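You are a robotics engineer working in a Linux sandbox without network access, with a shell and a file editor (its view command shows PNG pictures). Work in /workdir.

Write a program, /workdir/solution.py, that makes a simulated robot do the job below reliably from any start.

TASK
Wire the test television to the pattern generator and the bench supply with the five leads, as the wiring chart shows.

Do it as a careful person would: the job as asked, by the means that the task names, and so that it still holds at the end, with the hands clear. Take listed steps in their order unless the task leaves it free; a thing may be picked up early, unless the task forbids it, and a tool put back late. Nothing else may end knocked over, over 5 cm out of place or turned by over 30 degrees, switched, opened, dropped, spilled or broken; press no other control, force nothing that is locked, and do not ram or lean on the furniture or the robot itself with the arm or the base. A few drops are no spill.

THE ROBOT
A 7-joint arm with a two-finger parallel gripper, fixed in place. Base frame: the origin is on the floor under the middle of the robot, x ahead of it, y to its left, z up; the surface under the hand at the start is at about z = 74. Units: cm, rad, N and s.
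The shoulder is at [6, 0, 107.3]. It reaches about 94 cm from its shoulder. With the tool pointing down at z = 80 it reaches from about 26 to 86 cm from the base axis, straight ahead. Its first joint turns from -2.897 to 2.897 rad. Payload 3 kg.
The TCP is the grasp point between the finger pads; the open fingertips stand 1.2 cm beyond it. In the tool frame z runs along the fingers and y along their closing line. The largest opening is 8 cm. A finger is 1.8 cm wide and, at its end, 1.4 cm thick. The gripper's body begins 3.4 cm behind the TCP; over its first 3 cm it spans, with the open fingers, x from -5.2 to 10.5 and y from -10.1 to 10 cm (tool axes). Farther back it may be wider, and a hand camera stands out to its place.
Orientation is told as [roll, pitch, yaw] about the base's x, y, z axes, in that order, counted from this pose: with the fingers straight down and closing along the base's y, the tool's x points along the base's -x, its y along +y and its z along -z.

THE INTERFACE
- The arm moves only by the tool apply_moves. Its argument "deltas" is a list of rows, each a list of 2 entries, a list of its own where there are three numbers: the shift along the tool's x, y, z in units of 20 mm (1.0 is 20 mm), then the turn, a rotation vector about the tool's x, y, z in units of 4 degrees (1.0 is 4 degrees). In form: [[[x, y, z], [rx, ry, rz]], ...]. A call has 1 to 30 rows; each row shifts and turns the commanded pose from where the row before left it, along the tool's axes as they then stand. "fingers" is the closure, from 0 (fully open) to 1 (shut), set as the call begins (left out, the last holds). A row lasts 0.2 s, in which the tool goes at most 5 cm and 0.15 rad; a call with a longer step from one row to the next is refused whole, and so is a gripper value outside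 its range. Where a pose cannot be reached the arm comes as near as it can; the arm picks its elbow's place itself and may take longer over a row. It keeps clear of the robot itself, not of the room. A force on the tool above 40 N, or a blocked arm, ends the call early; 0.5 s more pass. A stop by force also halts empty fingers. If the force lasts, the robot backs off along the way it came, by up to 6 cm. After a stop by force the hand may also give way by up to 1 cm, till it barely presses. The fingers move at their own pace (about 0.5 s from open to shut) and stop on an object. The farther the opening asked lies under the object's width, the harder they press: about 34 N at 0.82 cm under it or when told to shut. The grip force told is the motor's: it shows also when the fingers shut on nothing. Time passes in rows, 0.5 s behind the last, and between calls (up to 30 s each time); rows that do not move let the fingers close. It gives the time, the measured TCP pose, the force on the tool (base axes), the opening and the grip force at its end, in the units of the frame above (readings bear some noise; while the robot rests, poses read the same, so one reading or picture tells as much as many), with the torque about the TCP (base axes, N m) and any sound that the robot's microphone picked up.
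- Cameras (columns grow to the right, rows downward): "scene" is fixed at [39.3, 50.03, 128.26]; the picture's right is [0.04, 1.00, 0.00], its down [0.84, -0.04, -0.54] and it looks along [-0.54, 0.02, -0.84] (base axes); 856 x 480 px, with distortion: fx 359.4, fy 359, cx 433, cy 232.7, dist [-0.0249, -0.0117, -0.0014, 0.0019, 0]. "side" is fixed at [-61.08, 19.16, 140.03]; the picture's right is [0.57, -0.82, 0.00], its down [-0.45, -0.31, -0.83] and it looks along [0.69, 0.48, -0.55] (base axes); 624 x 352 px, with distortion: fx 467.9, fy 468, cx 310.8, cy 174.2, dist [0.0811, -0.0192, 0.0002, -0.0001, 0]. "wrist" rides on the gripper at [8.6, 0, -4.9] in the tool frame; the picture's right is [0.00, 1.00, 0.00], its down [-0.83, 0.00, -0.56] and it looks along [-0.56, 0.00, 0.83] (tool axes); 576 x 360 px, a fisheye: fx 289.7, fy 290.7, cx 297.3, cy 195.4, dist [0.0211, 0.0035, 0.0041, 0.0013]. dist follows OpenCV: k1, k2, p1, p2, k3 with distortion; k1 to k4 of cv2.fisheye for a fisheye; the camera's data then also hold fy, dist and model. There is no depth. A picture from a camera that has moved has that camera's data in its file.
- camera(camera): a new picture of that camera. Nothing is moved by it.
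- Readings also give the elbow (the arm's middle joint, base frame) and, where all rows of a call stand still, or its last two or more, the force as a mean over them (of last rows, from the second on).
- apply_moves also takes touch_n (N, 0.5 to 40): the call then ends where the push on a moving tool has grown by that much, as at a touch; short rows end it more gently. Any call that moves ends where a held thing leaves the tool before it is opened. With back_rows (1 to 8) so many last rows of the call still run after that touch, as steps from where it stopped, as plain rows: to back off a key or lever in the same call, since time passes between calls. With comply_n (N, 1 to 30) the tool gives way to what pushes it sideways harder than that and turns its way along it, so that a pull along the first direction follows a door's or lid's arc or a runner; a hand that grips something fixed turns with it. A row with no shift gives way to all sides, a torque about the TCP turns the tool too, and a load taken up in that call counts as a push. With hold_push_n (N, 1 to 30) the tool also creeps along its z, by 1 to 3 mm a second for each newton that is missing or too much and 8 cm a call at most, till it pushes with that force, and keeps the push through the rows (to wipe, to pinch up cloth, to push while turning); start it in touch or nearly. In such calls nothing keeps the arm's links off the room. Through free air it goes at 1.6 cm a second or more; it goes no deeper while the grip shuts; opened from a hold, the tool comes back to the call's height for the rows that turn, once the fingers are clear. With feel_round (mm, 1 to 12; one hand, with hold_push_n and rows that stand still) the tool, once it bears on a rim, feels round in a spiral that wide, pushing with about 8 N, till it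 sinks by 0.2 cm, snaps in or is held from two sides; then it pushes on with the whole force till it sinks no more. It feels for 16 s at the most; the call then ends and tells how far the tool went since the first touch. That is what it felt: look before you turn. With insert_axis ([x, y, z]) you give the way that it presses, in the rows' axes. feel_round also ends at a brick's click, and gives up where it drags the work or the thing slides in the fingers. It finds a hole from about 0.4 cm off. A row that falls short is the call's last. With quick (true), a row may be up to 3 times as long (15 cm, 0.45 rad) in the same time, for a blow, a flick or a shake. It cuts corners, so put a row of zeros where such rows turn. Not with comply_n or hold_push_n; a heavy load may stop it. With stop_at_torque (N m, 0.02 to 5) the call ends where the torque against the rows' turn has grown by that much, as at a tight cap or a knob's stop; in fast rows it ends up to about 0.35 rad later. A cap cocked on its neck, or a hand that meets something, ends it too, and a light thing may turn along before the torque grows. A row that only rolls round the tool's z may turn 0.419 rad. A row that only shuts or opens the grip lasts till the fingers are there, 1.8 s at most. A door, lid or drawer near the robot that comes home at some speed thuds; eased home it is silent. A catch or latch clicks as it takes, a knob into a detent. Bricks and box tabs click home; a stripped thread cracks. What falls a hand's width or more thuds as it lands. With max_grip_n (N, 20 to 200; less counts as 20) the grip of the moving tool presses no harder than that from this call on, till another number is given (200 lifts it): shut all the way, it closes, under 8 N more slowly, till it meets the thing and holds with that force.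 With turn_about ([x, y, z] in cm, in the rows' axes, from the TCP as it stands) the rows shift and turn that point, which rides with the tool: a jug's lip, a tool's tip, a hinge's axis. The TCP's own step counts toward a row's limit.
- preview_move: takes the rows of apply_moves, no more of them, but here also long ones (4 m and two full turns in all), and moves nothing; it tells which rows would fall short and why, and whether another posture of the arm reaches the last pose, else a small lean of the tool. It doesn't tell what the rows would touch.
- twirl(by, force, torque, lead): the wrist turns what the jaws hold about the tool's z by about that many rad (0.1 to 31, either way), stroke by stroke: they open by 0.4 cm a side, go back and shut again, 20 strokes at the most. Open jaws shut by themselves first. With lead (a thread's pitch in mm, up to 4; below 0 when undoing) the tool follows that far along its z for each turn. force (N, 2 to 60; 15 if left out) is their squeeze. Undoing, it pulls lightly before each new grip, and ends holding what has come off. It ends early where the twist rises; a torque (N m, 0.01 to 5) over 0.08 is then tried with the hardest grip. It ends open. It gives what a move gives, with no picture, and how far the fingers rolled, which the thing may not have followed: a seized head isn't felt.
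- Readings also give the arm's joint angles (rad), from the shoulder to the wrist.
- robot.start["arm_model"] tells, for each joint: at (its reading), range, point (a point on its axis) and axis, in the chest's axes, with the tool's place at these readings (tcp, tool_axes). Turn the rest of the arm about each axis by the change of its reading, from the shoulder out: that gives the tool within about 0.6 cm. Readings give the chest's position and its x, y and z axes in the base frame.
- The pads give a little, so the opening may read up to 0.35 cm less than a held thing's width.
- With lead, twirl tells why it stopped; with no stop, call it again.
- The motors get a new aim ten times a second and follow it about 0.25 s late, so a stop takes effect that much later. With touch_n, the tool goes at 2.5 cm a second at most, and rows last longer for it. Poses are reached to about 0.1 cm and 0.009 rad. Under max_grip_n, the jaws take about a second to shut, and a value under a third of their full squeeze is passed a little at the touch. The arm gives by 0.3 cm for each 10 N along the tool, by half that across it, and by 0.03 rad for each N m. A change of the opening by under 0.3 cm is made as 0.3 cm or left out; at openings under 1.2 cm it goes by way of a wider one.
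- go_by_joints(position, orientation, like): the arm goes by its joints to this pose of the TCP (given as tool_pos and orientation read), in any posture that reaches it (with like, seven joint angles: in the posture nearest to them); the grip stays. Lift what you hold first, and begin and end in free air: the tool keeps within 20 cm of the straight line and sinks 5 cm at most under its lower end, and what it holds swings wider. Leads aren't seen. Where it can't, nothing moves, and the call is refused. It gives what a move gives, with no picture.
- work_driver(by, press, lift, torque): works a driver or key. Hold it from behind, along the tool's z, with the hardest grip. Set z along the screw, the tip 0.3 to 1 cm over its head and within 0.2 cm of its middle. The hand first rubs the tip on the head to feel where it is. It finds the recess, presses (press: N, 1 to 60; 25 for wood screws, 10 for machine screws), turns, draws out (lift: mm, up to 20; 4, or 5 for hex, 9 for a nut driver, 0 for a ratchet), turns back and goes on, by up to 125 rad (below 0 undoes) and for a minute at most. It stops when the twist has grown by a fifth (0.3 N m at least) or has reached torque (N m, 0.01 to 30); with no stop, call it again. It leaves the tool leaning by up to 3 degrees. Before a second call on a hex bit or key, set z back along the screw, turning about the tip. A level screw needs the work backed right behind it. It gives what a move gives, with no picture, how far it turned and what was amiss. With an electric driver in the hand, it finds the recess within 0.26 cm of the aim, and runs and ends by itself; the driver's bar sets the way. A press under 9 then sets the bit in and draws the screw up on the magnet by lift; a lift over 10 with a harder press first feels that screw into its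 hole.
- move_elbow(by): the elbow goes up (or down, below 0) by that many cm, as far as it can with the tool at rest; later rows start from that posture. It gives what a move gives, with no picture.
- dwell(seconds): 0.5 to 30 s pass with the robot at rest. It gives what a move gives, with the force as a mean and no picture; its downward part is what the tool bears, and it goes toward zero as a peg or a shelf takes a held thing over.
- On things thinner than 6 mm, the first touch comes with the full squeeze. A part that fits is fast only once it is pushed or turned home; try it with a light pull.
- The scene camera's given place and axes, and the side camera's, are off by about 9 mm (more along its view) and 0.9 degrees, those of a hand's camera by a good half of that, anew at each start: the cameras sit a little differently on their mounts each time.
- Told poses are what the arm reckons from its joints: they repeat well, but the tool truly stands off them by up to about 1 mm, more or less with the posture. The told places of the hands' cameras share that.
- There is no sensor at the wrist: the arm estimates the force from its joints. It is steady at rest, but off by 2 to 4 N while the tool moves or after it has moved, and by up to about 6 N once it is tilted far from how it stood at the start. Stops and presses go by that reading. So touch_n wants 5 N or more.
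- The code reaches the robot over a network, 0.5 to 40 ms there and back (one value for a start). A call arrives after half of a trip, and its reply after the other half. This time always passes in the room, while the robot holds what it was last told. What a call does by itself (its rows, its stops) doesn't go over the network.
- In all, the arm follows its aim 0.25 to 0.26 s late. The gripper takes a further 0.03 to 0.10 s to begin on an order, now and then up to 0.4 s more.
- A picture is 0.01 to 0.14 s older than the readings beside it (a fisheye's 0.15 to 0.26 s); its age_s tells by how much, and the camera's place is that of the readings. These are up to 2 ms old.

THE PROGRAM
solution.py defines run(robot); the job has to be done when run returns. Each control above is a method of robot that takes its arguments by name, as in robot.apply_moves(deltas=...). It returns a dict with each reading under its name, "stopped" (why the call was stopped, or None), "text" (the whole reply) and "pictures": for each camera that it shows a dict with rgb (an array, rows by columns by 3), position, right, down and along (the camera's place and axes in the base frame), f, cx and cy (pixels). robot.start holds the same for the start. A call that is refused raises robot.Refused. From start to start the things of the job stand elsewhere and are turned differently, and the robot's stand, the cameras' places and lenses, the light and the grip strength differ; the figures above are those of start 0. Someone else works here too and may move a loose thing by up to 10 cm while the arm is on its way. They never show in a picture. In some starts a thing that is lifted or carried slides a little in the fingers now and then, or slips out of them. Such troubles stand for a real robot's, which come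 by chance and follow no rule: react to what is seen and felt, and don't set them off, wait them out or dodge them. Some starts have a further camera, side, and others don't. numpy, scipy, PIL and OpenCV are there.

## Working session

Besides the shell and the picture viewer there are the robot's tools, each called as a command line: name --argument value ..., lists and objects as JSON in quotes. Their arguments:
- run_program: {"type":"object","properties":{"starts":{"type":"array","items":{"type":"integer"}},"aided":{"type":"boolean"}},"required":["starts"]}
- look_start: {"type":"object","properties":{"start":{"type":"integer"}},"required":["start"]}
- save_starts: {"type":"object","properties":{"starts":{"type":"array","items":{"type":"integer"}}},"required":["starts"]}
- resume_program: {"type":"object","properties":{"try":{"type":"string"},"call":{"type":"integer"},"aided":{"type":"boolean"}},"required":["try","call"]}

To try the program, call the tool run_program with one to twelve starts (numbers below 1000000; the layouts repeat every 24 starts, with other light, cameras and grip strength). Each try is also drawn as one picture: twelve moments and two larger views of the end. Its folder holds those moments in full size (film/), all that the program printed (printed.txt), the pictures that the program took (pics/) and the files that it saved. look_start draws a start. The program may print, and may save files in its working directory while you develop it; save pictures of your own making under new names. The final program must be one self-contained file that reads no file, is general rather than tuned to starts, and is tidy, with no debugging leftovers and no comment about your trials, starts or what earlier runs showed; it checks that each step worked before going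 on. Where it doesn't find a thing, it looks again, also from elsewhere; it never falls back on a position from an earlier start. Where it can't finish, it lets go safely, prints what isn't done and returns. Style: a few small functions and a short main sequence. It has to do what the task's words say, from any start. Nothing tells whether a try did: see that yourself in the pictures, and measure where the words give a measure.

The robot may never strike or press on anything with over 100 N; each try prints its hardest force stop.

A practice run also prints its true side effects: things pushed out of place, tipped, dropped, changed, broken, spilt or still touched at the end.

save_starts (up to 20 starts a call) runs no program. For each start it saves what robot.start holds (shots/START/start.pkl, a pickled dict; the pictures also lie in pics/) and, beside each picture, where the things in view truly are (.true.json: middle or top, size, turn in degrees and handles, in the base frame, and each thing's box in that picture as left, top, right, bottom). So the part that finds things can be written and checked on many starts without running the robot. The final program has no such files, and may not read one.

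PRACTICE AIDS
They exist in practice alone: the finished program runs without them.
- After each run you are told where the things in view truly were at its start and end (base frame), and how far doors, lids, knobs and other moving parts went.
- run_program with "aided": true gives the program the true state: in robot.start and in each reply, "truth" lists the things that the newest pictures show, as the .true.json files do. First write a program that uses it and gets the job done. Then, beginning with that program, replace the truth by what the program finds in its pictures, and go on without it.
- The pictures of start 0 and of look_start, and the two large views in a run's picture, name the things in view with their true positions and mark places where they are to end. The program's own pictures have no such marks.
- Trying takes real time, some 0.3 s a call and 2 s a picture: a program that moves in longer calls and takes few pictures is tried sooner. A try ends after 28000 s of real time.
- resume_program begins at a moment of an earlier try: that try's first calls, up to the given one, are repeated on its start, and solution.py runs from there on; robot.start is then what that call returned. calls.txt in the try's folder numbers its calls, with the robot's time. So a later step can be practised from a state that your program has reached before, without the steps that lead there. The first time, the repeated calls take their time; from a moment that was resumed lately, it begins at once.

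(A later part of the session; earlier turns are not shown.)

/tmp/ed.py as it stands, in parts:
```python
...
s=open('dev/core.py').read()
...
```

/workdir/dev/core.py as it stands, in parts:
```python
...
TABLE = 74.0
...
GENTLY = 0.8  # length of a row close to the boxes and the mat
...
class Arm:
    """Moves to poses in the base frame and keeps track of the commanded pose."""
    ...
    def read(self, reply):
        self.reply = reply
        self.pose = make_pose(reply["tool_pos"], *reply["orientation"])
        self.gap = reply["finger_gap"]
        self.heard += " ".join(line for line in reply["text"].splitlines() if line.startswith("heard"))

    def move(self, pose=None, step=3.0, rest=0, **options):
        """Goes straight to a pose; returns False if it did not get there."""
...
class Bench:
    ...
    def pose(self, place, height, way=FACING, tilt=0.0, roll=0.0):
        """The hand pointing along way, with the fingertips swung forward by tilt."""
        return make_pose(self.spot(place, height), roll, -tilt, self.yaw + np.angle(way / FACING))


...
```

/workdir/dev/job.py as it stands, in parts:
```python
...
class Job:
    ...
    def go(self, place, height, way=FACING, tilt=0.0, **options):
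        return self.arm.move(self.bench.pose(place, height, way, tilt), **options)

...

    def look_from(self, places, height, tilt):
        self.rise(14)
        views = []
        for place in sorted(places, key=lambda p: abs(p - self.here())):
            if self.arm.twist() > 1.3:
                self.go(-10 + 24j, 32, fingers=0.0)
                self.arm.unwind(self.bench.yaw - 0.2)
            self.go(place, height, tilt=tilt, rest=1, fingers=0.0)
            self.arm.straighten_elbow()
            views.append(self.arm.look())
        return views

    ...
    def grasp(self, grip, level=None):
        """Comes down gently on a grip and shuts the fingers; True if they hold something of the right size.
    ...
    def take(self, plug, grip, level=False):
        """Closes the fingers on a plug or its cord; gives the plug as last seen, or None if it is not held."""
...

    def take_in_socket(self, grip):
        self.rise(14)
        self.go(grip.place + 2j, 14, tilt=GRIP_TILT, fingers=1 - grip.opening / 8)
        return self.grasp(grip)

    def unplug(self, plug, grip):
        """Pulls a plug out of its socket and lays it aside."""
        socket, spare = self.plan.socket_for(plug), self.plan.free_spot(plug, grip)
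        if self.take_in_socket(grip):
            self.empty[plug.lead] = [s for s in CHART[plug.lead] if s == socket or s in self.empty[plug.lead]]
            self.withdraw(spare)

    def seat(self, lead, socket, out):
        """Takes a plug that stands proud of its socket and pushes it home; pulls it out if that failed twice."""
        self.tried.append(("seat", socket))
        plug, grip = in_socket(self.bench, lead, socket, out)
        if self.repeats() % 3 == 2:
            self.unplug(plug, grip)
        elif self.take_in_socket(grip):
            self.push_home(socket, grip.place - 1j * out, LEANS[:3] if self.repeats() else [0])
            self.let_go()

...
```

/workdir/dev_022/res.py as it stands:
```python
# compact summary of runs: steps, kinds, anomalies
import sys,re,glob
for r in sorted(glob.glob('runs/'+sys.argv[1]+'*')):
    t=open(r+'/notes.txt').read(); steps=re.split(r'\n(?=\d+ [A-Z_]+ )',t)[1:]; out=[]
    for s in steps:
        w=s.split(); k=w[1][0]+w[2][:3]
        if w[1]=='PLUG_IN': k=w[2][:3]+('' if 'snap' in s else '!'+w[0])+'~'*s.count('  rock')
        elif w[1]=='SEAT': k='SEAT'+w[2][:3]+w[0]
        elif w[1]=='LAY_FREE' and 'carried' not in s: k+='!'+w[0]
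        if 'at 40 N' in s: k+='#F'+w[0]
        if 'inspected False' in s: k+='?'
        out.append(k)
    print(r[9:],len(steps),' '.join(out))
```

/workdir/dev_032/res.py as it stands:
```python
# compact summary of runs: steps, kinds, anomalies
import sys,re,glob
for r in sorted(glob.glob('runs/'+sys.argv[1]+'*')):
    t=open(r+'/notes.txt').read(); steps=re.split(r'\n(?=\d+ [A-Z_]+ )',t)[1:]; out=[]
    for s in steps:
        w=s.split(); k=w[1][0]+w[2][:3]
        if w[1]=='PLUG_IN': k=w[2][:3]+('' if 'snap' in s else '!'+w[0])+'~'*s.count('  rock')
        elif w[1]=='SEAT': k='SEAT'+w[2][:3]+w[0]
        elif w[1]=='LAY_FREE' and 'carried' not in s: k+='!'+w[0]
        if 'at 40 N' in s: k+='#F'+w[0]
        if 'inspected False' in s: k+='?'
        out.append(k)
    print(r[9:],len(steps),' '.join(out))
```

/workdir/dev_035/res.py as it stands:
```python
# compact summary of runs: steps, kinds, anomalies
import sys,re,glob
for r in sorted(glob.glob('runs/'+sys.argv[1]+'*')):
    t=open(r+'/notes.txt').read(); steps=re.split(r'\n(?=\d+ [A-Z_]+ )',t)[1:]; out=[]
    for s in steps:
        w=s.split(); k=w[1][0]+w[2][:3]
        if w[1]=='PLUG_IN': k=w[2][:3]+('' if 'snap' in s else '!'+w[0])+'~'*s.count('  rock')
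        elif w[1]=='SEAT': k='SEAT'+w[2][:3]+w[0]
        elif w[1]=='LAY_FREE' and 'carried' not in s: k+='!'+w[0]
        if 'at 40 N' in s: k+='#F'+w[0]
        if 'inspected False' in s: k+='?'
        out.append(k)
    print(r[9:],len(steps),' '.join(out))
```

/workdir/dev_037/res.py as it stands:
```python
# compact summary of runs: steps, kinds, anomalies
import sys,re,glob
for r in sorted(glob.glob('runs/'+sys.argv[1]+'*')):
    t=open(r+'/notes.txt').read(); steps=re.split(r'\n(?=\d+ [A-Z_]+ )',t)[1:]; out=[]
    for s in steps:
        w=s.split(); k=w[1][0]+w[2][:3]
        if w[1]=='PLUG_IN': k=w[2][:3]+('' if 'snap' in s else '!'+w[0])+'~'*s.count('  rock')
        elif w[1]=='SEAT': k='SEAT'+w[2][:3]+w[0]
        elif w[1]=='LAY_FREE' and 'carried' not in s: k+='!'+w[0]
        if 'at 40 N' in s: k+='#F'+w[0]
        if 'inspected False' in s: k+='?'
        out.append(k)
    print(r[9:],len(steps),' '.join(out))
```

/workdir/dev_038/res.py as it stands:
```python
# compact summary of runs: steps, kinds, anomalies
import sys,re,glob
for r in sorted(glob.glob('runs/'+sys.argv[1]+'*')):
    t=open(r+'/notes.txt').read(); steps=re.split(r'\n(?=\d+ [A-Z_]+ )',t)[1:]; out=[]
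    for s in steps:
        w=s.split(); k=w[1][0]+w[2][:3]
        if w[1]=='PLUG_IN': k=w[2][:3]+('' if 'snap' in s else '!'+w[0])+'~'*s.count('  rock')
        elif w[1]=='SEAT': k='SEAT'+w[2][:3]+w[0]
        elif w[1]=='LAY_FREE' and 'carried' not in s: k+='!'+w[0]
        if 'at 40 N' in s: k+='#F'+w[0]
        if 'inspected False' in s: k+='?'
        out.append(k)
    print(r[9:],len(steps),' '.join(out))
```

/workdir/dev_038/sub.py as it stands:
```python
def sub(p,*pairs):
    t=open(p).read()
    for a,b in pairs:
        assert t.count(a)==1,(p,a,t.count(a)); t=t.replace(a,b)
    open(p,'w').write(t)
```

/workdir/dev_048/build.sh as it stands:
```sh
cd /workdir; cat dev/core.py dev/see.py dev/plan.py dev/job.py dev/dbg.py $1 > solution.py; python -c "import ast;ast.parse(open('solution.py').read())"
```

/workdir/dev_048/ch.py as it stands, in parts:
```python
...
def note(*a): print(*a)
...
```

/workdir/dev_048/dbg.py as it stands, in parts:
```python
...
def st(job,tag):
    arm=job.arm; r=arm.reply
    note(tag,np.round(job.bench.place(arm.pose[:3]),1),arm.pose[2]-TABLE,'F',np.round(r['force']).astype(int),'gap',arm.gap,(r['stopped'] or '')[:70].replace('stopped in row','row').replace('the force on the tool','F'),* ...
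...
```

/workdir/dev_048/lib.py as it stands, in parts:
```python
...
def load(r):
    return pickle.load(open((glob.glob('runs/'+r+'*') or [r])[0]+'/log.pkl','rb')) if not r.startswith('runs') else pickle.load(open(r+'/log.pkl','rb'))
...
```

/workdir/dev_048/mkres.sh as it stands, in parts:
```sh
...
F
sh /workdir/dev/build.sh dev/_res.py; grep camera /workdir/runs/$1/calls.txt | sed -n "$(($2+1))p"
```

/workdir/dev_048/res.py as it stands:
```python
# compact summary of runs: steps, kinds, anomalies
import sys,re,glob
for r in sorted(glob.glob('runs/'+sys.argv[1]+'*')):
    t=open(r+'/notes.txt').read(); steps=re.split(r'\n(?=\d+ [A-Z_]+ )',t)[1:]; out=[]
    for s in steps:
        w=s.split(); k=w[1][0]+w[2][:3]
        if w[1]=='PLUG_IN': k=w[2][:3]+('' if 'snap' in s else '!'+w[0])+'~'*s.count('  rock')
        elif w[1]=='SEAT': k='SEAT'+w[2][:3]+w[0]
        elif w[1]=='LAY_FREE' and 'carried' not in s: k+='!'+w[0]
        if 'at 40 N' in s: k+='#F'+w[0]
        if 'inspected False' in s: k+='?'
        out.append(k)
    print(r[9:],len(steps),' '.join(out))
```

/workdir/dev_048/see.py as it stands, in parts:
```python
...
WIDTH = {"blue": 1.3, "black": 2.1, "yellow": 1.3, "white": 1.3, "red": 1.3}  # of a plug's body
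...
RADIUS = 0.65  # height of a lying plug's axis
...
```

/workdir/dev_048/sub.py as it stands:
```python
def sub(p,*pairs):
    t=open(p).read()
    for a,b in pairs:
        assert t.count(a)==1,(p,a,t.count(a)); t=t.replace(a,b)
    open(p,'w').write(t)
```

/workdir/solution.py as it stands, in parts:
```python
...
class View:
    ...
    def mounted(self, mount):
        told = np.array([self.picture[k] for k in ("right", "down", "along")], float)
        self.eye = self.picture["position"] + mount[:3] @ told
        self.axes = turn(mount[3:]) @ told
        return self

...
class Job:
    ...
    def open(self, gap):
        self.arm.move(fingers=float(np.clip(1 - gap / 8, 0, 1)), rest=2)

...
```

run_program --starts '[196,220,244,192,216,193,194,195]'

```text
start 196: the program ran to its end; ended at 560 s after 306 calls; force stops 0; side effects: none; picture: runs/055_start196/film.png
truly, at the start (base frame, cm): blue power lead middle [11.2, 60.4, 74.3]; blue power plug middle [-14.3, 60.4, 74.7], turned 90.0 degrees; blue power plug middle [36.7, 60.8, 74.7], turned -90.0 degrees; black digital lead middle [6.7, 65.5, 74.3]; black digital plug middle [-18.1, 66.6, 74.6], turned 98.0 degrees; black digital plug middle [30.3, 69.2, 74.6], turned -61.0 degrees; yellow video lead middle [4.0, 51.0, 74.3]; yellow video plug middle [-20.9, 55.7, 74.6], turned 88.0 degrees; yellow video plug middle [29.3, 46.6, 74.6], turned -101.0 degrees; white audio lead middle [18.7, 60.2, 74.6]; white audio plug middle [-5.0, 63.9, 74.7], turned -126.0 degrees; white audio plug middle [43.3, 64.8, 74.6], turned 97.0 degrees; red audio lead middle [5.9, 54.4, 74.4]; red audio plug middle [-19.4, 51.1, 74.6], turned 94.0 degrees; red audio plug middle [31.2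, 56.7, 74.6], turned -84.0 degrees; white spacer middle [-28.1, 54.7, 74.6], turned 180.0 degrees
truly, at the end (base frame, cm): blue power lead middle [2.1, 61.4, 76.0]; blue power plug middle [-14.3, 71.7, 78.5], turned 0.0 degrees; blue power plug middle [16.4, 71.7, 78.5], turned 0.0 degrees; black digital lead middle [7.2, 61.3, 75.9]; black digital plug middle [-6.9, 71.6, 78.5], turned 0.0 degrees; black digital plug middle [23.8, 71.6, 78.5], turned 0.0 degrees; yellow video lead middle [14.2, 60.1, 76.2]; yellow video plug middle [0.5, 71.9, 78.5], turned 0.0 degrees; yellow video plug middle [27.5, 71.9, 78.5], turned 0.0 degrees; white audio lead middle [17.7, 60.8, 75.9]; white audio plug middle [4.2, 71.9, 78.5], turned 0.0 degrees; white audio plug middle [31.2, 71.9, 78.5], turned 0.0 degrees; red audio lead middle [19.5, 60.4, 76.1]; red audio plug middle [7.9, 71.9, 78.5], turned 0.0 degrees; red audio plug middle [34.9, 71.9, 78.5], turned 0.0 degrees

start 220: the program ran to its end; ended at 684 s after 390 calls; force stops 1, the hardest at 122 N; side effects: none; picture: runs/055_start220/film.png
truly, at the start (base frame, cm): blue power lead middle [11.2, 60.4, 74.3]; blue power plug middle [-14.3, 60.4, 74.7], turned 90.0 degrees; blue power plug middle [36.7, 60.8, 74.7], turned -90.0 degrees; black digital lead middle [6.7, 65.5, 74.3]; black digital plug middle [-18.1, 66.6, 74.6], turned 98.0 degrees; black digital plug middle [30.3, 69.2, 74.6], turned -61.0 degrees; yellow video lead middle [4.0, 51.0, 74.3]; yellow video plug middle [-20.9, 55.7, 74.6], turned 88.0 degrees; yellow video plug middle [29.3, 46.6, 74.6], turned -101.0 degrees; white audio lead middle [18.7, 60.2, 74.6]; white audio plug middle [-5.0,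 63.9, 74.7], turned -126.0 degrees; white audio plug middle [43.3, 64.8, 74.6], turned 97.0 degrees; red audio lead middle [5.9, 54.4, 74.4]; red audio plug middle [-19.4, 51.1, 74.6], turned 94.0 degrees; red audio plug middle [31.2, 56.7, 74.6], turned -84.0 degrees; white spacer middle [-28.1, 54.7, 74.6], turned 180.0 degrees
truly, at the end (base frame, cm): blue power lead middle [1.5, 61.0, 76.1]; blue power plug middle [-14.4, 71.7, 78.5], turned 0.0 degrees; blue power plug middle [16.4, 71.7, 78.5], turned 0.0 degrees; black digital lead middle [8.6, 60.8, 76.0]; black digital plug middle [-6.9, 71.6, 78.5], turned 0.0 degrees; black digital plug middle [23.8, 71.6, 78.5], turned 0.0 degrees; yellow video lead middle [13.5, 59.9, 76.2]; yellow video plug middle [0.5, 71.9, 78.5], turned 0.0 degrees; yellow video plug middle [27.5, 71.9, 78.5], turned 0.0 degrees; white audio lead middle [17.5, 59.9, 76.4]; white audio plug middle [4.2, 71.9, 78.5], turned 180.0 degrees; white audio plug middle [31.2, 71.9, 78.5], turned -180.0 degrees; red audio lead middle [20.2, 60.3, 76.5]; red audio plug middle [7.9, 71.9, 78.5], turned 0.0 degrees; red audio plug middle [34.9, 71.9, 78.5], turned 0.0 degrees
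284.8 ['do_next_step:1117', 'plug_in:1052', 'take:960', 'grasp:939', 'move:151'] from [30.63, 62.67, 75.76, -0.0, -0.17, 0.18] to [31.04, 61.88, 76.9, -0.01, -0.16, 0.19] F [-1.2, 2.2, -0.5] gap 0.24 [1.78, 0.929, -0.614, 1.733, 0.588, 0.613, 0.716] stopped in row 1: the force on the tool passed its limit at 122 N (the readings are from after the stop); the commanded pose is now the measured one

start 244: the program ran to its end; ended at 550 s after 311 calls; force stops 0; side effects: none; picture: runs/055_start244/film.png
truly, at the start (base frame, cm): blue power lead middle [11.2, 60.4, 74.3]; blue power plug middle [-14.3, 60.4, 74.7], turned 90.0 degrees; blue power plug middle [36.7, 60.8, 74.7], turned -90.0 degrees; black digital lead middle [6.7, 65.5, 74.3]; black digital plug middle [-18.1, 66.6, 74.6], turned 98.0 degrees; black digital plug middle [30.3, 69.2, 74.6], turned -61.0 degrees; yellow video lead middle [4.0, 51.0, 74.3]; yellow video plug middle [-20.9, 55.7, 74.6], turned 88.0 degrees; yellow video plug middle [29.3, 46.6, 74.6], turned -101.0 degrees; white audio lead middle [18.7, 60.2, 74.6]; white audio plug middle [-5.0, 63.9, 74.7], turned -126.0 degrees; white audio plug middle [43.3, 64.8, 74.6], turned 97.0 degrees; red audio lead middle [5.9, 54.4, 74.4]; red audio plug middle [-19.4, 51.1, 74.6], turned 94.0 degrees; red audio plug middle [31.2, 56.7, 74.6], turned -84.0 degrees; white spacer middle [-28.1, 54.7, 74.6], turned 180.0 degrees
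truly, at the end (base frame, cm): blue power lead middle [1.6, 60.9, 76.0]; blue power plug middle [-14.3, 71.7, 78.5], turned 0.0 degrees; blue power plug middle [16.4, 71.7, 78.5], turned 0.0 degrees; black digital lead middle [7.9, 60.9, 76.0]; black digital plug middle [-6.9, 71.6, 78.5], turned 0.0 degrees; black digital plug middle [23.8, 71.6, 78.5], turned 0.0 degrees; yellow video lead middle [13.5, 59.9, 76.3]; yellow video plug middle [0.5, 71.9, 78.5], turned 0.0 degrees; yellow video plug middle [27.5, 71.9, 78.5], turned 0.0 degrees; white audio lead middle [17.3, 59.9, 76.3]; white audio plug middle [4.2, 71.9, 78.5], turned 180.0 degrees; white audio plug middle [31.2, 71.9, 78.5], turned 180.0 degrees; red audio lead middle [20.2, 60.4, 76.2]; red audio plug middle [7.9, 71.9, 78.5], turned 0.0 degrees; red audio plug middle [34.9, 71.9, 78.5], turned 0.0 degrees

start 192: the program ran to its end; ended at 669 s after 376 calls; force stops 0; side effects: none; picture: runs/055_start192/film.png
truly, at the start (base frame, cm): blue power lead middle [5.8, 61.7, 74.3]; blue power plug middle [-19.6, 63.2, 74.6], turned 87.0 degrees; blue power plug middle [31.3, 60.5, 74.6], turned -93.0 degrees; black digital lead middle [6.8, 68.3, 74.3]; black digital plug middle [-18.6, 67.3, 74.6], turned 92.0 degrees; black digital plug middle [32.2, 69.3, 74.6], turned -88.0 degrees; yellow video lead middle [12.3, 51.9, 74.3]; yellow video plug middle [-13.3, 51.8, 74.6], turned 89.0 degrees; yellow video plug middle [38.0, 51.9, 74.6], turned -90.0 degrees; white audio lead middle [17.3, 65.4, 74.3]; white audio plug middle [-8.3, 66.0, 74.6], turned 89.0 degrees; white audio plug middle [43.0, 65.0, 74.6], turned -91.0 degrees; red audio lead middle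 [12.7, 51.4, 74.4]; red audio plug middle [-12.4, 56.8, 74.6], turned 83.0 degrees; red audio plug middle [37.7, 45.4, 74.6], turned -103.0 degrees; white spacer middle [-28.1, 54.7, 74.6], turned 180.0 degrees
truly, at the end (base frame, cm): blue power lead middle [1.3, 61.0, 76.5]; blue power plug middle [-14.4, 71.7, 78.5], turned 0.0 degrees; blue power plug middle [16.4, 71.7, 78.5], turned -1.0 degrees; black digital lead middle [9.3, 61.3, 76.1]; black digital plug middle [-6.9, 71.6, 78.6], turned 0.0 degrees; black digital plug middle [23.8, 71.6, 78.5], turned 0.0 degrees; yellow video lead middle [12.8, 60.4, 75.9]; yellow video plug middle [0.5, 71.9, 78.5], turned 0.0 degrees; yellow video plug middle [27.5, 71.9, 78.5], turned 0.0 degrees; white audio lead middle [17.5, 60.8, 75.9]; white audio plug middle [4.2, 71.9, 78.5], turned 0.0 degrees; white audio plug middle [31.2, 71.9, 78.5], turned 0.0 degrees; red audio lead middle [20.8, 60.2, 76.0]; red audio plug middle [7.9, 71.9, 78.5], turned 0.0 degrees; red audio plug middle [34.9, 71.9, 78.5], turned 0.0 degrees

start 216: the program ran to its end; ended at 589 s after 336 calls; force stops 0; side effects: none; picture: runs/055_start216/film.png
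truly, at the start (base frame, cm): blue power lead middle [5.8, 61.7, 74.3]; blue power plug middle [-19.6, 63.2, 74.6], turned 87.0 degrees; blue power plug middle [31.3, 60.5, 74.6], turned -93.0 degrees; black digital lead middle [6.8, 68.3, 74.3]; black digital plug middle [-18.6, 67.3, 74.6], turned 92.0 degrees; black digital plug middle [32.2, 69.3, 74.6], turned -88.0 degrees; yellow video lead middle [12.3, 51.9, 74.3]; yellow video plug middle [-13.3, 51.8, 74.6], turned 89.0 degrees; yellow video plug middle [38.0, 51.9, 74.6], turned -90.0 degrees; white audio lead middle [17.3, 65.4, 74.3]; white audio plug middle [-8.3, 66.0, 74.6], turned 89.0 degrees; white audio plug middle [43.0, 65.0, 74.6], turned -91.0 degrees; red audio lead middle [12.7, 51.4, 74.4]; red audio plug middle [-12.4, 56.8, 74.6], turned 83.0 degrees; red audio plug middle [37.7, 45.4, 74.6], turned -103.0 degrees
truly, at the end (base frame, cm): blue power lead middle [1.3, 60.9, 76.5]; blue power plug middle [-14.3, 71.7, 78.5], turned 0.0 degrees; blue power plug middle [16.4, 71.7, 78.5], turned 0.0 degrees; black digital lead middle [9.5, 61.3, 76.1]; black digital plug middle [-6.9, 71.6, 78.5], turned 0.0 degrees; black digital plug middle [23.8, 71.6, 78.5], turned 0.0 degrees; yellow video lead middle [12.8, 60.4, 75.9]; yellow video plug middle [0.5, 71.9, 78.5], turned 0.0 degrees; yellow video plug middle [27.5, 71.9, 78.5], turned 0.0 degrees; white audio lead middle [17.5, 60.8, 75.9]; white audio plug middle [4.2, 71.9, 78.5], turned 0.0 degrees; white audio plug middle [31.2, 71.9, 78.5], turned 0.0 degrees; red audio lead middle [20.9, 60.2, 76.0]; red audio plug middle [7.9, 71.9, 78.5], turned 0.0 degrees; red audio plug middle [34.9, 71.9, 78.5], turned 0.0 degrees

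start 193: the program ran to its end; ended at 890 s after 479 calls; force stops 0; side effects: none; picture: runs/055_start193/film.png
truly, at the start (base frame, cm): blue power lead middle [51.6, 37.3, 74.3]; blue power plug middle [32.6, 54.2, 74.6], turned 48.0 degrees; blue power plug middle [70.7, 20.5, 74.6], turned -132.0 degrees; black digital lead middle [66.6, 37.2, 74.3]; black digital plug middle [50.1, 56.3, 74.6], turned 41.0 degrees; black digital plug middle [82.7, 17.7, 74.6], turned -140.0 degrees; yellow video lead middle [44.4, 25.7, 74.3]; yellow video plug middle [31.9, 46.4, 74.6], turned 38.0 degrees; yellow video plug middle [62.3, 8.7, 74.6], turned -135.0 degrees; white audio lead middle [69.9, 34.4, 74.3]; white audio plug middle [49.9, 50.1, 74.6], turned 46.0 degrees; white audio plug middle [89.6, 18.3, 74.6], turned -128.0 degrees; red audio lead middle [47.5, 30.5, 74.4]; red audio plug middle [26.6, 45.0, 74.6], turned 49.0 degrees; red audio plug middle [68.1, 15.7, 74.6], turned -125.0 degrees
truly, at the end (base frame, cm): blue power lead middle [51.5, 42.1, 75.8]; blue power plug middle [47.6, 60.8, 78.4], turned -45.0 degrees; blue power plug middle [69.3, 39.1, 78.5], turned -45.0 degrees; black digital lead middle [57.7, 36.9, 76.3]; black digital plug middle [52.8, 55.5, 78.5], turned -45.0 degrees; black digital plug middle [74.6, 33.8, 78.5], turned -44.0 degrees; yellow video lead middle [59.8, 32.0, 76.0]; yellow video plug middle [58.3, 50.5, 78.5], turned -45.0 degrees; yellow video plug middle [77.4, 31.4, 78.5], turned -45.0 degrees; white audio lead middle [62.7, 31.2, 75.7]; white audio plug middle [60.9, 47.9, 78.5], turned -45.0 degrees; white audio plug middle [80.0, 28.8, 78.5], turned -45.0 degrees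; red audio lead middle [64.2, 31.0, 76.4]; red audio plug middle [63.5, 45.3, 78.5], turned 135.0 degrees; red audio plug middle [82.6, 26.1, 78.5], turned -44.0 degrees

start 194: the program ran to its end; ended at 746 s after 425 calls; force stops 0; side effects: none; picture: runs/055_start194/film.png
truly, at the start (base frame, cm): blue power lead middle [51.9, 39.8, 74.3]; blue power plug middle [33.2, 57.1, 74.6], turned 47.0 degrees; blue power plug middle [70.7, 22.6, 74.6], turned -133.0 degrees; black digital lead middle [60.6, 41.9, 74.3]; black digital plug middle [42.6, 59.8, 74.6], turned 45.0 degrees; black digital plug middle [78.7, 24.0, 74.6], turned -135.0 degrees; yellow video lead middle [42.3, 38.1, 74.4]; yellow video plug middle [22.5, 54.1, 74.6], turned 58.0 degrees; yellow video plug middle [58.7, 18.7, 74.6], turned -138.0 degrees; white audio lead middle [64.7, 33.2, 74.3]; white audio plug middle [47.1, 52.0, 74.6], turned 43.0 degrees; white audio plug middle [82.4, 14.6, 74.6], turned -137.0 degrees; red audio lead middle [47.4, 31.0, 74.3]; red audio plug middle [40.6, 53.7, 74.6], turned -12.0 degrees; red audio plug middle [63.7, 11.7, 74.6], turned -137.0 degrees; white spacer middle [25.9, 58.5, 74.6], turned 135.0 degrees
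truly, at the end (base frame, cm): blue power lead middle [53.5, 42.0, 75.9]; blue power plug middle [47.6, 60.8, 78.5], turned -45.0 degrees; blue power plug middle [69.4, 39.0, 78.5], turned -44.0 degrees; black digital lead middle [57.6, 37.1, 76.0]; black digital plug middle [52.8, 55.5, 78.6], turned -45.0 degrees; black digital plug middle [74.6, 33.8, 78.5], turned -45.0 degrees; yellow video lead middle [58.7, 33.7, 76.2]; yellow video plug middle [58.3, 50.5, 78.5], turned -45.0 degrees; yellow video plug middle [77.4, 31.4, 78.5], turned -45.0 degrees; white audio lead middle [61.6, 31.6, 75.8]; white audio plug middle [60.9, 47.9, 78.5], turned 135.0 degrees; white audio plug middle [80.0, 28.8, 78.5], turned 135.0 degrees; red audio lead middle [64.1, 27.8, 76.1]; red audio plug middle [63.5, 45.2, 78.5], turned -45.0 degrees; red audio plug middle [82.6, 26.2, 78.5], turned -45.0 degrees

start 195: the program ran to its end; ended at 614 s after 345 calls; force stops 1, the hardest at 40 N; side effects: none; picture: runs/055_start195/film.png
truly, at the start (base frame, cm): blue power lead middle [52.2, 38.7, 74.3]; blue power plug middle [33.1, 55.0, 74.6], turned 43.0 degrees; blue power plug middle [71.2, 22.1, 74.6], turned -137.0 degrees; black digital lead middle [65.2, 39.8, 74.3]; black digital plug middle [47.1, 57.6, 74.6], turned 45.0 degrees; black digital plug middle [83.3, 21.9, 74.6], turned -135.0 degrees; yellow video lead middle [40.0, 34.5, 74.3]; yellow video plug middle [22.8, 53.6, 74.6], turned 42.0 degrees; yellow video plug middle [57.1, 15.3, 74.6], turned -138.0 degrees; white audio lead middle [62.8, 34.4, 74.3]; white audio plug middle [44.7, 52.6, 74.6], turned 45.0 degrees; white audio plug middle [81.1, 16.3, 74.6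], turned -135.0 degrees; red audio lead middle [51.8, 39.8, 74.4]; red audio plug middle [36.0, 60.0, 74.6], turned 45.0 degrees; red audio plug middle [66.4, 18.8, 74.6], turned -140.0 degrees; white spacer middle [25.9, 58.5, 74.6], turned 135.0 degrees
truly, at the end (base frame, cm): blue power lead middle [51.5, 42.2, 75.9]; blue power plug middle [47.6, 60.8, 78.5], turned -45.0 degrees; blue power plug middle [69.3, 39.1, 78.5], turned -45.0 degrees; black digital lead middle [56.9, 36.6, 76.0]; black digital plug middle [52.9, 55.5, 78.5], turned -45.0 degrees; black digital plug middle [74.6, 33.8, 78.5], turned -45.0 degrees; yellow video lead middle [59.2, 32.8, 76.0]; yellow video plug middle [58.3, 50.5, 78.5], turned -45.0 degrees; yellow video plug middle [77.4, 31.4, 78.5], turned -45.0 degrees; white audio lead middle [61.7, 31.2, 75.8]; white audio plug middle [60.9, 47.9, 78.5], turned -45.0 degrees; white audio plug middle [80.0, 28.8, 78.5], turned -45.0 degrees; red audio lead middle [63.9, 29.3, 76.0]; red audio plug middle [63.5, 45.3, 78.5], turned -45.0 degrees; red audio plug middle [82.6, 26.2, 78.5], turned -45.0 degrees
45.4 ['wire:1127', 'do_next_step:1117', 'rake:995', 'go:881', 'move:151'] from [48.94, 50.16, 75.81, 0.0, -0.35, 0.78] to [48.91, 50.14, 75.48, 0.0, -0.35, 0.78] F [0.4, -0.4, 1.8] gap 0.0 [0.852, 0.778, -0.01, 1.958, -0.199, 0.059, 0.258] stopped in row 4: the force on the tool passed its limit at 40 N (the readings are from after the stop); the commanded pose is now the measured one
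```

```bash
cd /workdir; sed -n 925,946p runs/055_start220/solution.py; awk '$2>270 && $2<300' runs/055_start220/calls.txt | tr '\n' ';'; python - <<'E'
import glob,cv2,numpy as np
R='runs/055_start220'
calls=[l.split() for l in open(R+'/calls.txt')]
cams=[(int(c[0]),float(c[1])) for c in calls if c[3]=='camera']
fs=sorted(glob.glob(R+'/pics/*wrist.png'))[1:]
k=max(i for i,c in enumerate(cams) if c[1]<284.8)
a=cv2.resize(cv2.imread(fs[k])[70:330,150:450],None,fx=2.2,fy=2.2,interpolation=cv2.INTER_CUBIC)
ims=[a]
for j in (k-2,k-1,k+1,k+2):
    import json
    p=json.load(open(fs[j][:-4]+'.json'))['position']
    if p[0]>15:
        im=cv2.resize(cv2.imread(fs[j])[110:283,200:400],(a.shape[1]*7//10,a.shape[0]*7//10),interpolation=cv2.INTER_CUBIC); im=cv2.copyMakeBorder(im,0,a.shape[0]-im.shape[0],0,0,cv2.BORDER_CONSTANT); cv2.putText(im,str(cams[j]),(5,25),0,0.8,(0,255,255),2); ims.append(im)
cv2.imwrite('v/m.png',np.hstack(ims))
E
```

```text
        return plug._replace(place=place, way=way) if abs(shift) > 0.5 and score > 0.9 else plug

    def grasp(self, grip, level=None):
        """Comes down gently on a grip and shuts the fingers; True if they hold something of the right size.

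        A plug given as level is first held lightly and pressed flat on the mat, in case its cord tips it up."""
        arm, height = self.arm, grip.height + 0.4 * (level is not None)
        self.go(grip.place, grip.height + 2, grip.way, grip.tilt, step=GENTLY)
        self.go(grip.place, height, grip.way, grip.tilt, step=0.3, touch_n=6)
        if arm.pose[2] > TABLE + height + 0.3:
            return False
        if level:
            self.open(WIDTH[level.lead] - 0.15)
            self.go(grip.place, 1.1, grip.way, grip.tilt, step=0.15, rest=1, touch_n=12)
        arm.move(fingers=1.0, rest=4)
        self.held = arm.gap
        if not (0.9 < arm.gap < 2.4 if grip.opening > 1.5 else 0.1 < arm.gap < 0.5):
            self.open(grip.opening)
            return False
        return True

    def take(self, plug, grip, level=False):
151 271.4 s apply_moves;152 271.4 s camera;153 276.4 s apply_moves;154 277.7 s apply_moves;155 277.7 s camera;156 279.4 s apply_moves;157 281.4 s apply_moves;158 284.8 s apply_moves;159 286.8 s apply_moves;160 288.1 s apply_moves;161 291.6 s apply_moves;162 291.6 s camera;163 294.9 s apply_moves;164 294.9 s camera;165 296.7 s apply_moves;166 299.0 s apply_moves;167 299.0 s camera;
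```

View /workdir/v/m.png

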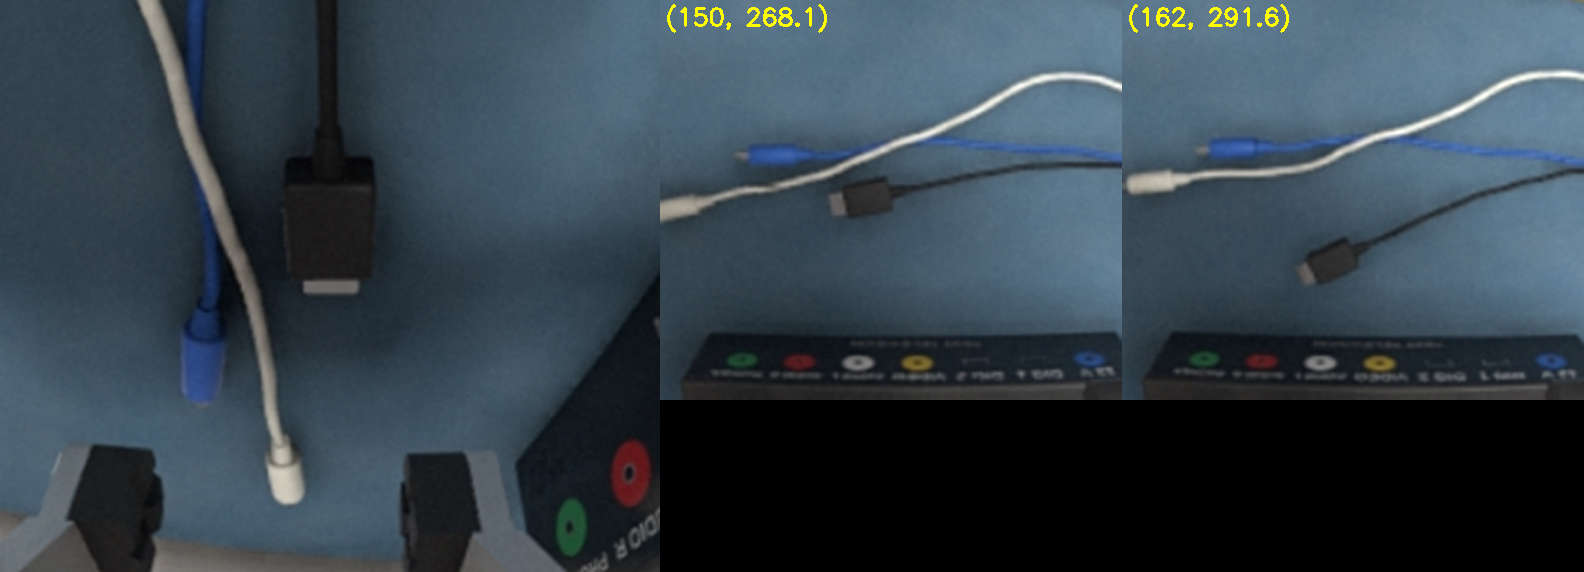

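```bash
cd /workdir && python - <<'E'
import glob,re,numpy as np
rows=[]
for f in sorted(glob.glob('runs/03[2-9]*/notes.txt')+glob.glob('runs/049*/notes.txt')):
    L=open(f).read().split('\n')
    for i,l in enumerate(L):
        if l.startswith('  shut'):
            p=lambda s:(float(s.split()[2]),[int(v) for v in re.search(r'F \[(.*?)\]',s)[1].split()],float(re.search(r'gap ([\d.]+)',s)[1]))
            a,b=p(L[i-1]),p(l); rows.append((b[0]-a[0],b[1][2],np.hypot(*b[1][:2]),b[2],b[0],L[i-1].startswith('  level')))
r=np.array(rows); print(len(r))
for n,c in zip(('dz','Fz','Fxy'),r.T): print(n,np.percentile(c,[0,1,50,95,99,99.7,100]).round(2))
print(r[np.argsort(-r[:,1])[:10]].round(2).tolist())
print('gaps',np.histogram(r[:,3],[0,0.1,0.5,0.9,1.05,1.3,1.9,2.15,2.4,9]))
E
```

```text
782
dz [-0.13 -0.04  0.    0.03  0.08  0.11  0.14]
Fz [-3.   -2.    1.    3.    6.    8.66  9.  ]
Fxy [0.   0.   1.   2.83 3.61 4.12 5.  ]
[[-0.01, 9.0, 2.0, 1.18, 1.42, 1.0], [-0.01, 9.0, 2.24, 1.18, 1.47, 1.0], [-0.01, 9.0, 2.24, 1.18, 1.47, 1.0], [-0.01, 8.0, 1.0, 2.02, 1.47, 1.0], [0.0, 7.0, 0.0, 1.2, 1.49, 1.0], [0.0, 7.0, 1.0, 1.2, 1.43, 1.0], [0.0, 7.0, 2.0, 1.18, 1.37, 1.0], [-0.01, 6.0, 2.24, 1.2, 1.38, 1.0], [-0.01, 6.0, 2.24, 1.18, 1.42, 1.0], [0.0, 6.0, 0.0, 0.24, 1.45, 0.0]]
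gaps (array([  1,   7,   1,   0, 620,   0, 151,   0,   2]), array([0.  , 0.1 , 0.5 , 0.9 , 1.05, 1.3 , 1.9 , 2.15, 2.4 , 9.  ]))
```

```bash
cd /workdir && python - <<'E'
exec(open('dev/sub.py').read())
sub('dev/job.py',
 ('    def look_from(self, places, height, tilt):','''    def close(self, least=0.0):
        """Closes the fingers in small steps, as at full pace they may wedge a plug against the mat; False if they jam."""
        arm = self.arm
        for gap in np.arange(least, arm.gap - 0.3, 0.4)[::-1]:
            steady = arm.move(fingers=1 - gap / 8, rest=1)
            note("  step", gap, arm.gap, arm.reply["finger_force"], arm.reply["force"], arm.reply["stopped"] or "")
            if not steady or arm.reply["force"][2] > 20 or arm.gap > max(gap + 0.5, 2.4):
                note("  JAM")
                return False
        return True

    def look_from(self, places, height, tilt):'''),
 ('''        if level:
            self.open(WIDTH[level.lead] - 0.15)
''','''        if level and self.close(WIDTH[level.lead] - 0.15):
'''),
 ('        arm.move(fingers=1.0, rest=4)\n        st(self, "  shut")','        closed = self.close()\n        st(self, "  shut")'),
 ('        if not (0.9 < arm.gap < 2.4 if','        if not closed or not (0.9 < arm.gap < 2.4 if'))
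E
cat > dev/stops2.py <<'E'

import traceback
_read = Arm.read
def _logged(self, reply):
    before = getattr(self, "pose", None)
    _read(self, reply)
    s = reply["stopped"] or ""
    if "passed its limit" in s or "blocked" in s:
        print(reply["clock"], [f.name for f in traceback.extract_stack()[-5:-2]], np.round(before[:3], 1).tolist(), "gap", self.gap, s[:75])
Arm.read = _logged
E
sh dev/build.sh dev/stops2.py
```

```text
(no output)
```

run_program --starts '[220,172]'

```text
start 220: the program ran to its end; ended at 763 s after 467 calls; force stops 0; side effects: none; picture: runs/056_start220/film.png
truly, at the start (base frame, cm): blue power lead middle [11.2, 60.4, 74.3]; blue power plug middle [-14.3, 60.4, 74.7], turned 90.0 degrees; blue power plug middle [36.7, 60.8, 74.7], turned -90.0 degrees; black digital lead middle [6.7, 65.5, 74.3]; black digital plug middle [-18.1, 66.6, 74.6], turned 98.0 degrees; black digital plug middle [30.3, 69.2, 74.6], turned -61.0 degrees; yellow video lead middle [4.0, 51.0, 74.3]; yellow video plug middle [-20.9, 55.7, 74.6], turned 88.0 degrees; yellow video plug middle [29.3, 46.6, 74.6], turned -101.0 degrees; white audio lead middle [18.7, 60.2, 74.6]; white audio plug middle [-5.0, 63.9, 74.7], turned -126.0 degrees; white audio plug middle [43.3, 64.8, 74.6], turned 97.0 degrees; red audio lead middle [5.9, 54.4, 74.4]; red audio plug middle [-19.4, 51.1, 74.6], turned 94.0 degrees; red audio plug middle [31.2, 56.7, 74.6], turned -84.0 degrees; white spacer middle [-28.1, 54.7, 74.6], turned 180.0 degrees
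truly, at the end (base frame, cm): blue power lead middle [1.8, 61.2, 75.9]; blue power plug middle [-14.3, 71.7, 78.5], turned 1.0 degrees; blue power plug middle [16.4, 71.6, 78.4], turned 0.0 degrees; black digital lead middle [8.5, 60.9, 76.2]; black digital plug middle [-6.9, 71.6, 78.5], turned 0.0 degrees; black digital plug middle [23.8, 71.6, 78.6], turned 0.0 degrees; yellow video lead middle [13.5, 59.9, 76.2]; yellow video plug middle [0.5, 71.9, 78.5], turned 0.0 degrees; yellow video plug middle [27.5, 71.9, 78.5], turned 0.0 degrees; white audio lead middle [17.5, 60.0, 76.1]; white audio plug middle [4.2, 71.9, 78.5], turned -180.0 degrees; white audio plug middle [31.2, 71.9, 78.5], turned 180.0 degrees; red audio lead middle [20.3, 60.3, 76.2]; red audio plug middle [7.9, 71.9, 78.5], turned 0.0 degrees; red audio plug middle [34.9, 71.9, 78.5], turned 0.0 degrees
steps 21

start 172: the program ran to its end; ended at 624 s after 403 calls; force stops 0; side effects: none; picture: runs/056_start172/film.png
truly, at the start (base frame, cm): blue power lead middle [11.2, 60.4, 74.3]; blue power plug middle [-14.3, 60.4, 74.7], turned 90.0 degrees; blue power plug middle [36.7, 60.8, 74.7], turned -90.0 degrees; black digital lead middle [6.7, 65.5, 74.3]; black digital plug middle [-18.1, 66.6, 74.6], turned 98.0 degrees; black digital plug middle [30.3, 69.2, 74.6], turned -61.0 degrees; yellow video lead middle [4.0, 51.0, 74.3]; yellow video plug middle [-20.9, 55.7, 74.6], turned 88.0 degrees; yellow video plug middle [29.3, 46.6, 74.6], turned -101.0 degrees; white audio lead middle [18.7, 60.2, 74.6]; white audio plug middle [-5.0, 63.9, 74.7], turned -126.0 degrees; white audio plug middle [43.3, 64.8, 74.6], turned 97.0 degrees; red audio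 lead middle [5.9, 54.4, 74.4]; red audio plug middle [-19.4, 51.1, 74.6], turned 94.0 degrees; red audio plug middle [31.2, 56.7, 74.6], turned -84.0 degrees; white spacer middle [-28.1, 54.7, 74.6], turned 180.0 degrees
truly, at the end (base frame, cm): blue power lead middle [1.5, 61.1, 75.8]; blue power plug middle [-14.3, 71.7, 78.5], turned 0.0 degrees; blue power plug middle [16.4, 71.7, 78.5], turned 0.0 degrees; black digital lead middle [8.5, 60.8, 76.1]; black digital plug middle [-6.9, 71.6, 78.5], turned 1.0 degrees; black digital plug middle [23.8, 71.6, 78.5], turned 0.0 degrees; yellow video lead middle [13.7, 59.9, 76.2]; yellow video plug middle [0.5, 71.9, 78.5], turned 0.0 degrees; yellow video plug middle [27.5, 71.9, 78.5], turned 0.0 degrees; white audio lead middle [17.9, 59.9, 76.4]; white audio plug middle [4.2, 71.9, 78.5], turned 180.0 degrees; white audio plug middle [31.2, 71.9, 78.5], turned 180.0 degrees; red audio lead middle [19.7, 60.3, 76.1]; red audio plug middle [7.9, 71.9, 78.5], turned 0.0 degrees; red audio plug middle [34.9, 71.9, 78.5], turned 0.0 degrees
steps 16
```

```bash
cd /workdir && python dev/res.py 056 | cut -c1-200; grep -c JAM runs/056_*/notes.txt; grep -m3 -A16 "PLUG_IN" runs/056_start220/notes.txt | grep "step\|shut\|PLUG" | head -14 | cut -c1-110; grep -h -B4 -A2 JAM runs/056_*/notes.txt | cut -c1-130 | head -30; grep -h "  shut" runs/056_*/notes.txt | sed 's/.*gap //' | tr '\n' ' '
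```

```text
start172 16 Rbla Rbla red!15 whi yel red Rbla blu bla Lwhi blu!43 blu bla yel red whi
start220 21 Rbla Rbla red!15 whi yel!22 red Rbla yel Rwhi blu Lwhi!41 bla Lred blu!51 bla blu red!62 whi yel!69 red yel
runs/056_start172/notes.txt:2
runs/056_start220/notes.txt:7
15 PLUG_IN red (23.3+22.2j) grip (-0.3+0j) 1.62 0.17 2.2
  step 1.6 1.63 0.1 [1.2, -0.5, -1.0] 
  step 1.2 1.16 39.9 [0.8, -0.5, -1.0] stopped in row 2: the held thing left the tool; the commanded pose is n
  shut (23+22.3j) 1.76 F [ 1  0 -1] gap 1.16 row 2: the held thing left the tool; the commanded pose is 
18 PLUG_IN white (9.2+9.9j) grip (-0.3-0j) 1.77 0.17 2.2
  step 1.6 1.56 0.1 [-0.5, -0.1, 0.0] 
  step 1.2 1.22 3.5 [-0.5, 0.1, 0.0] 
  step 0.8 1.16 26.1 [-0.5, 0.3, 0.1] 
  step 0.4 1.12 44.2 [-0.3, 0.1, -0.1] 
  step 0.0 1.12 44.1 [-0.5, 0.3, -0.1] 
  shut (9+10j) 1.73 F [0 0 0] gap 1.12 
22 PLUG_IN yellow (24.9+17.6j) grip (-0.3+0j) 1.62 0.17 2.2
  step 1.6 1.67 0.0 [-0.1, -0.7, -1.0] 
  step 1.2 1.16 39.6 [-0.2, -0.7, -1.1] stopped in row 2: the held thing left the tool; the commanded pose is 
  close (0.24-0.16j) -0.2 0.99
  down (23.1+22.4j) 1.64 F [-1  2  0] gap 2.24 
  step 1.6 1.65 0.1 [-0.7, 1.4, 0.2] 
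  step 1.2 1.16 34.1 [-0.4, 0.9, 0.2] stopped in row 2: the held thing left the tool; the commanded pose is now the measured one
  JAM
  shut (23.1+22.4j) 1.63 F [0 1 0] gap 1.16 row 2: the held thing left the tool; the commanded pose is 
t 113.1 blu(-33,13)0.99 blu(18,13)0.99 bla(23,9)0.98 bla(-27,10)0.95 yel(-25,27)0.99 yel(25,18)0.98 whi(9,10)0.99 whi(-39,9)0.99 r
--
  close (0.08-0.11j) -0.72 0.98
  down (-25.2+13.6j) 1.62 F [0 1 1] gap 2.22 
  step 1.6 1.61 0.1 [0.1, 1.0, 1.1] 
  step 1.2 1.16 33.3 [0.2, 1.1, 1.1] stopped in row 2: the held thing left the tool; the commanded pose is now the measured one
  JAM
  shut (-25.2+13.6j) 1.61 F [0 1 1] gap 1.16 row 2: the held thing left the tool; the commanded pose is 
t 408.0 blu(-26,14)0.98 bla(-28,10)0.98 yel(-29,27)0.99 whi(-34,26)0.99 red(-28,16)0.98 
--
  close (0.37+0.04j) -0.44 0.99
  down (23+22.3j) 1.73 F [ 1 -1 -1] gap 2.24 
  step 1.6 1.63 0.1 [1.2, -0.5, -1.0] 
  step 1.2 1.16 39.9 [0.8, -0.5, -1.0] stopped in row 2: the held thing left the tool; the commanded pose is now the measured one
  JAM
  shut (23+22.3j) 1.76 F [ 1  0 -1] gap 1.16 row 2: the held thing left the tool; the commanded pose is 
t 110.8 blu(18,13)0.99 blu(-33,13)0.99 bla(23,9)0.98 bla(-27,11)0.96 yel(-25,27)0.99 yel(25,18)0.99 whi(9,10)0.99 whi(-40,9)0.99 r
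--
  close (0.32-0j) -0.01 0.99
  down (24.7+17.5j) 1.52 F [ 1  0 -1] gap 2.24 
  step 1.6 1.67 0.0 [-0.1, -0.7, -1.0] 
  step 1.2 1.16 39.6 [-0.2, -0.7, -1.1] stopped in row 2: the held thing left the tool; the commanded pose is now the measured one
  JAM
  shut (24.7+17.6j) 1.52 F [ 0 -1 -1] gap 1.16 row 2: the held thing left the tool; the commanded pose is 
1.16 row 2: the held thing left the tool; the commanded pose is  1.14  1.16  1.18  1.12  2.01  1.16  1.16 row 2: the held thing left the tool; the commanded pose is  1.18  2.01  1.18  1.14  1.16  1.16 row 2: the held thing left the tool; the commanded pose is  1.12  1.16 row 2: the held thing left the tool; the commanded pose is  1.16  1.16  1.16  1.16 row 2: the held thing left the tool; the commanded pose is  2.01  1.16  0.2  2.01  1.16  1.16 row 2: the held thing left the tool; the commanded pose is  1.16  1.16 row 2: the held thing left the tool; the commanded pose is  1.16  1.16  
```

```bash
cd /workdir && grep -h "  step" runs/056_*/notes.txt | awk '$2>=1.6 && $4>1 {print $2,$3,$4}' | sort | uniq -c | sort -k2,2n | awk '{printf "%s/%s/%s ",$2,$3,$4}'; echo; python - <<'E'
exec(open('dev/sub.py').read())
s=open('dev/job.py').read()
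a=s.index('    def close(self, least=0.0):'); b=s.index('    def look_from(self')
s=s[:a]+'''    def close_in(self, width):
        """Narrows the fingers in small steps, as at full pace they may wedge a plug against the mat; False if they jam."""
        arm = self.arm
        for gap in np.arange(width + 0.3, arm.gap - 0.3, 0.4)[::-1]:
            steady = arm.move(fingers=1 - gap / 8, rest=1)
            note("  step", gap, arm.gap, arm.reply["finger_force"], arm.reply["force"], arm.reply["stopped"] or "")
            if not steady or arm.reply["force"][2] > 15 or arm.gap > gap + 0.3:
                note("  JAM")
                return False
        return True

'''+s[b:]
a=s.index('    def grasp(self'); b=s.index('    def take(self')
s=s[:a]+'''    def grasp(self, grip, lead, level=False):
        """Comes down gently on a grip and shuts the fingers; True if they hold something of the right size.

        With level, the plug is first held lightly and pressed flat on the mat, in case its cord tips it up."""
        arm, height = self.arm, grip.height + 0.4 * level
        self.go(grip.place, grip.height + 2, grip.way, grip.tilt, step=GENTLY)
        self.go(grip.place, height, grip.way, grip.tilt, step=0.3, touch_n=6)
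        st(self, "  down")
        if arm.pose[2] > TABLE + height + 0.3:
            return False
        if self.close_in(WIDTH[lead]):
            if level:
                self.open(WIDTH[lead] - 0.15)
                self.go(grip.place, 1.1, grip.way, grip.tilt, step=0.15, rest=1, touch_n=12)
                st(self, "  level")
            arm.move(fingers=1.0, rest=4)
            st(self, "  shut")
            self.held = arm.gap
            if 0.9 < arm.gap < 2.4 if grip.opening > 1.5 else 0.1 < arm.gap < 0.5:
                return True
        self.open(grip.opening)
        return False

'''+s[b:]
open('dev/job.py','w').write(s)
sub('dev/job.py',
 ('''        if level:
            return plug._replace(height=RADIUS) if self.grasp(grip, plug) else None
        return plug if self.grasp(grip) else None
''','''        if not self.grasp(grip, plug.lead, level):
            return None
        return plug._replace(height=RADIUS) if level else plug
'''),
 ('def take_in_socket(self, grip):','def take_in_socket(self, plug, grip):'),
 ('        return self.grasp(grip)\n','        return self.grasp(grip, plug.lead)\n'),
 ('        if self.take_in_socket(grip):','        if self.take_in_socket(plug, grip):'),
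 ('elif self.take_in_socket(grip):','elif self.take_in_socket(plug, grip):'))
E
grep -n "grasp(\|take_in_socket(" dev/job.py; grep -n "def grips" -A28 dev/plan.py | head -60; sh dev/build.sh dev/stops2.py
```

```text
1.6/2.01/26.1 1.6/2.03/23.5 1.6/2.03/23.9 1.6/2.04/25.9 2.0/2.07/3.7 2.0/2.07/5.0 2.0/2.07/5.4 2.0/2.09/3.1 2.4/2.41/1.2 
79:    def grasp(self, grip, lead, level=False):
114:        if not self.grasp(grip, plug.lead, level):
231:    def take_in_socket(self, plug, grip):
234:        return self.grasp(grip, plug.lead)
239:        if self.take_in_socket(plug, grip):
249:        elif self.take_in_socket(plug, grip):
```

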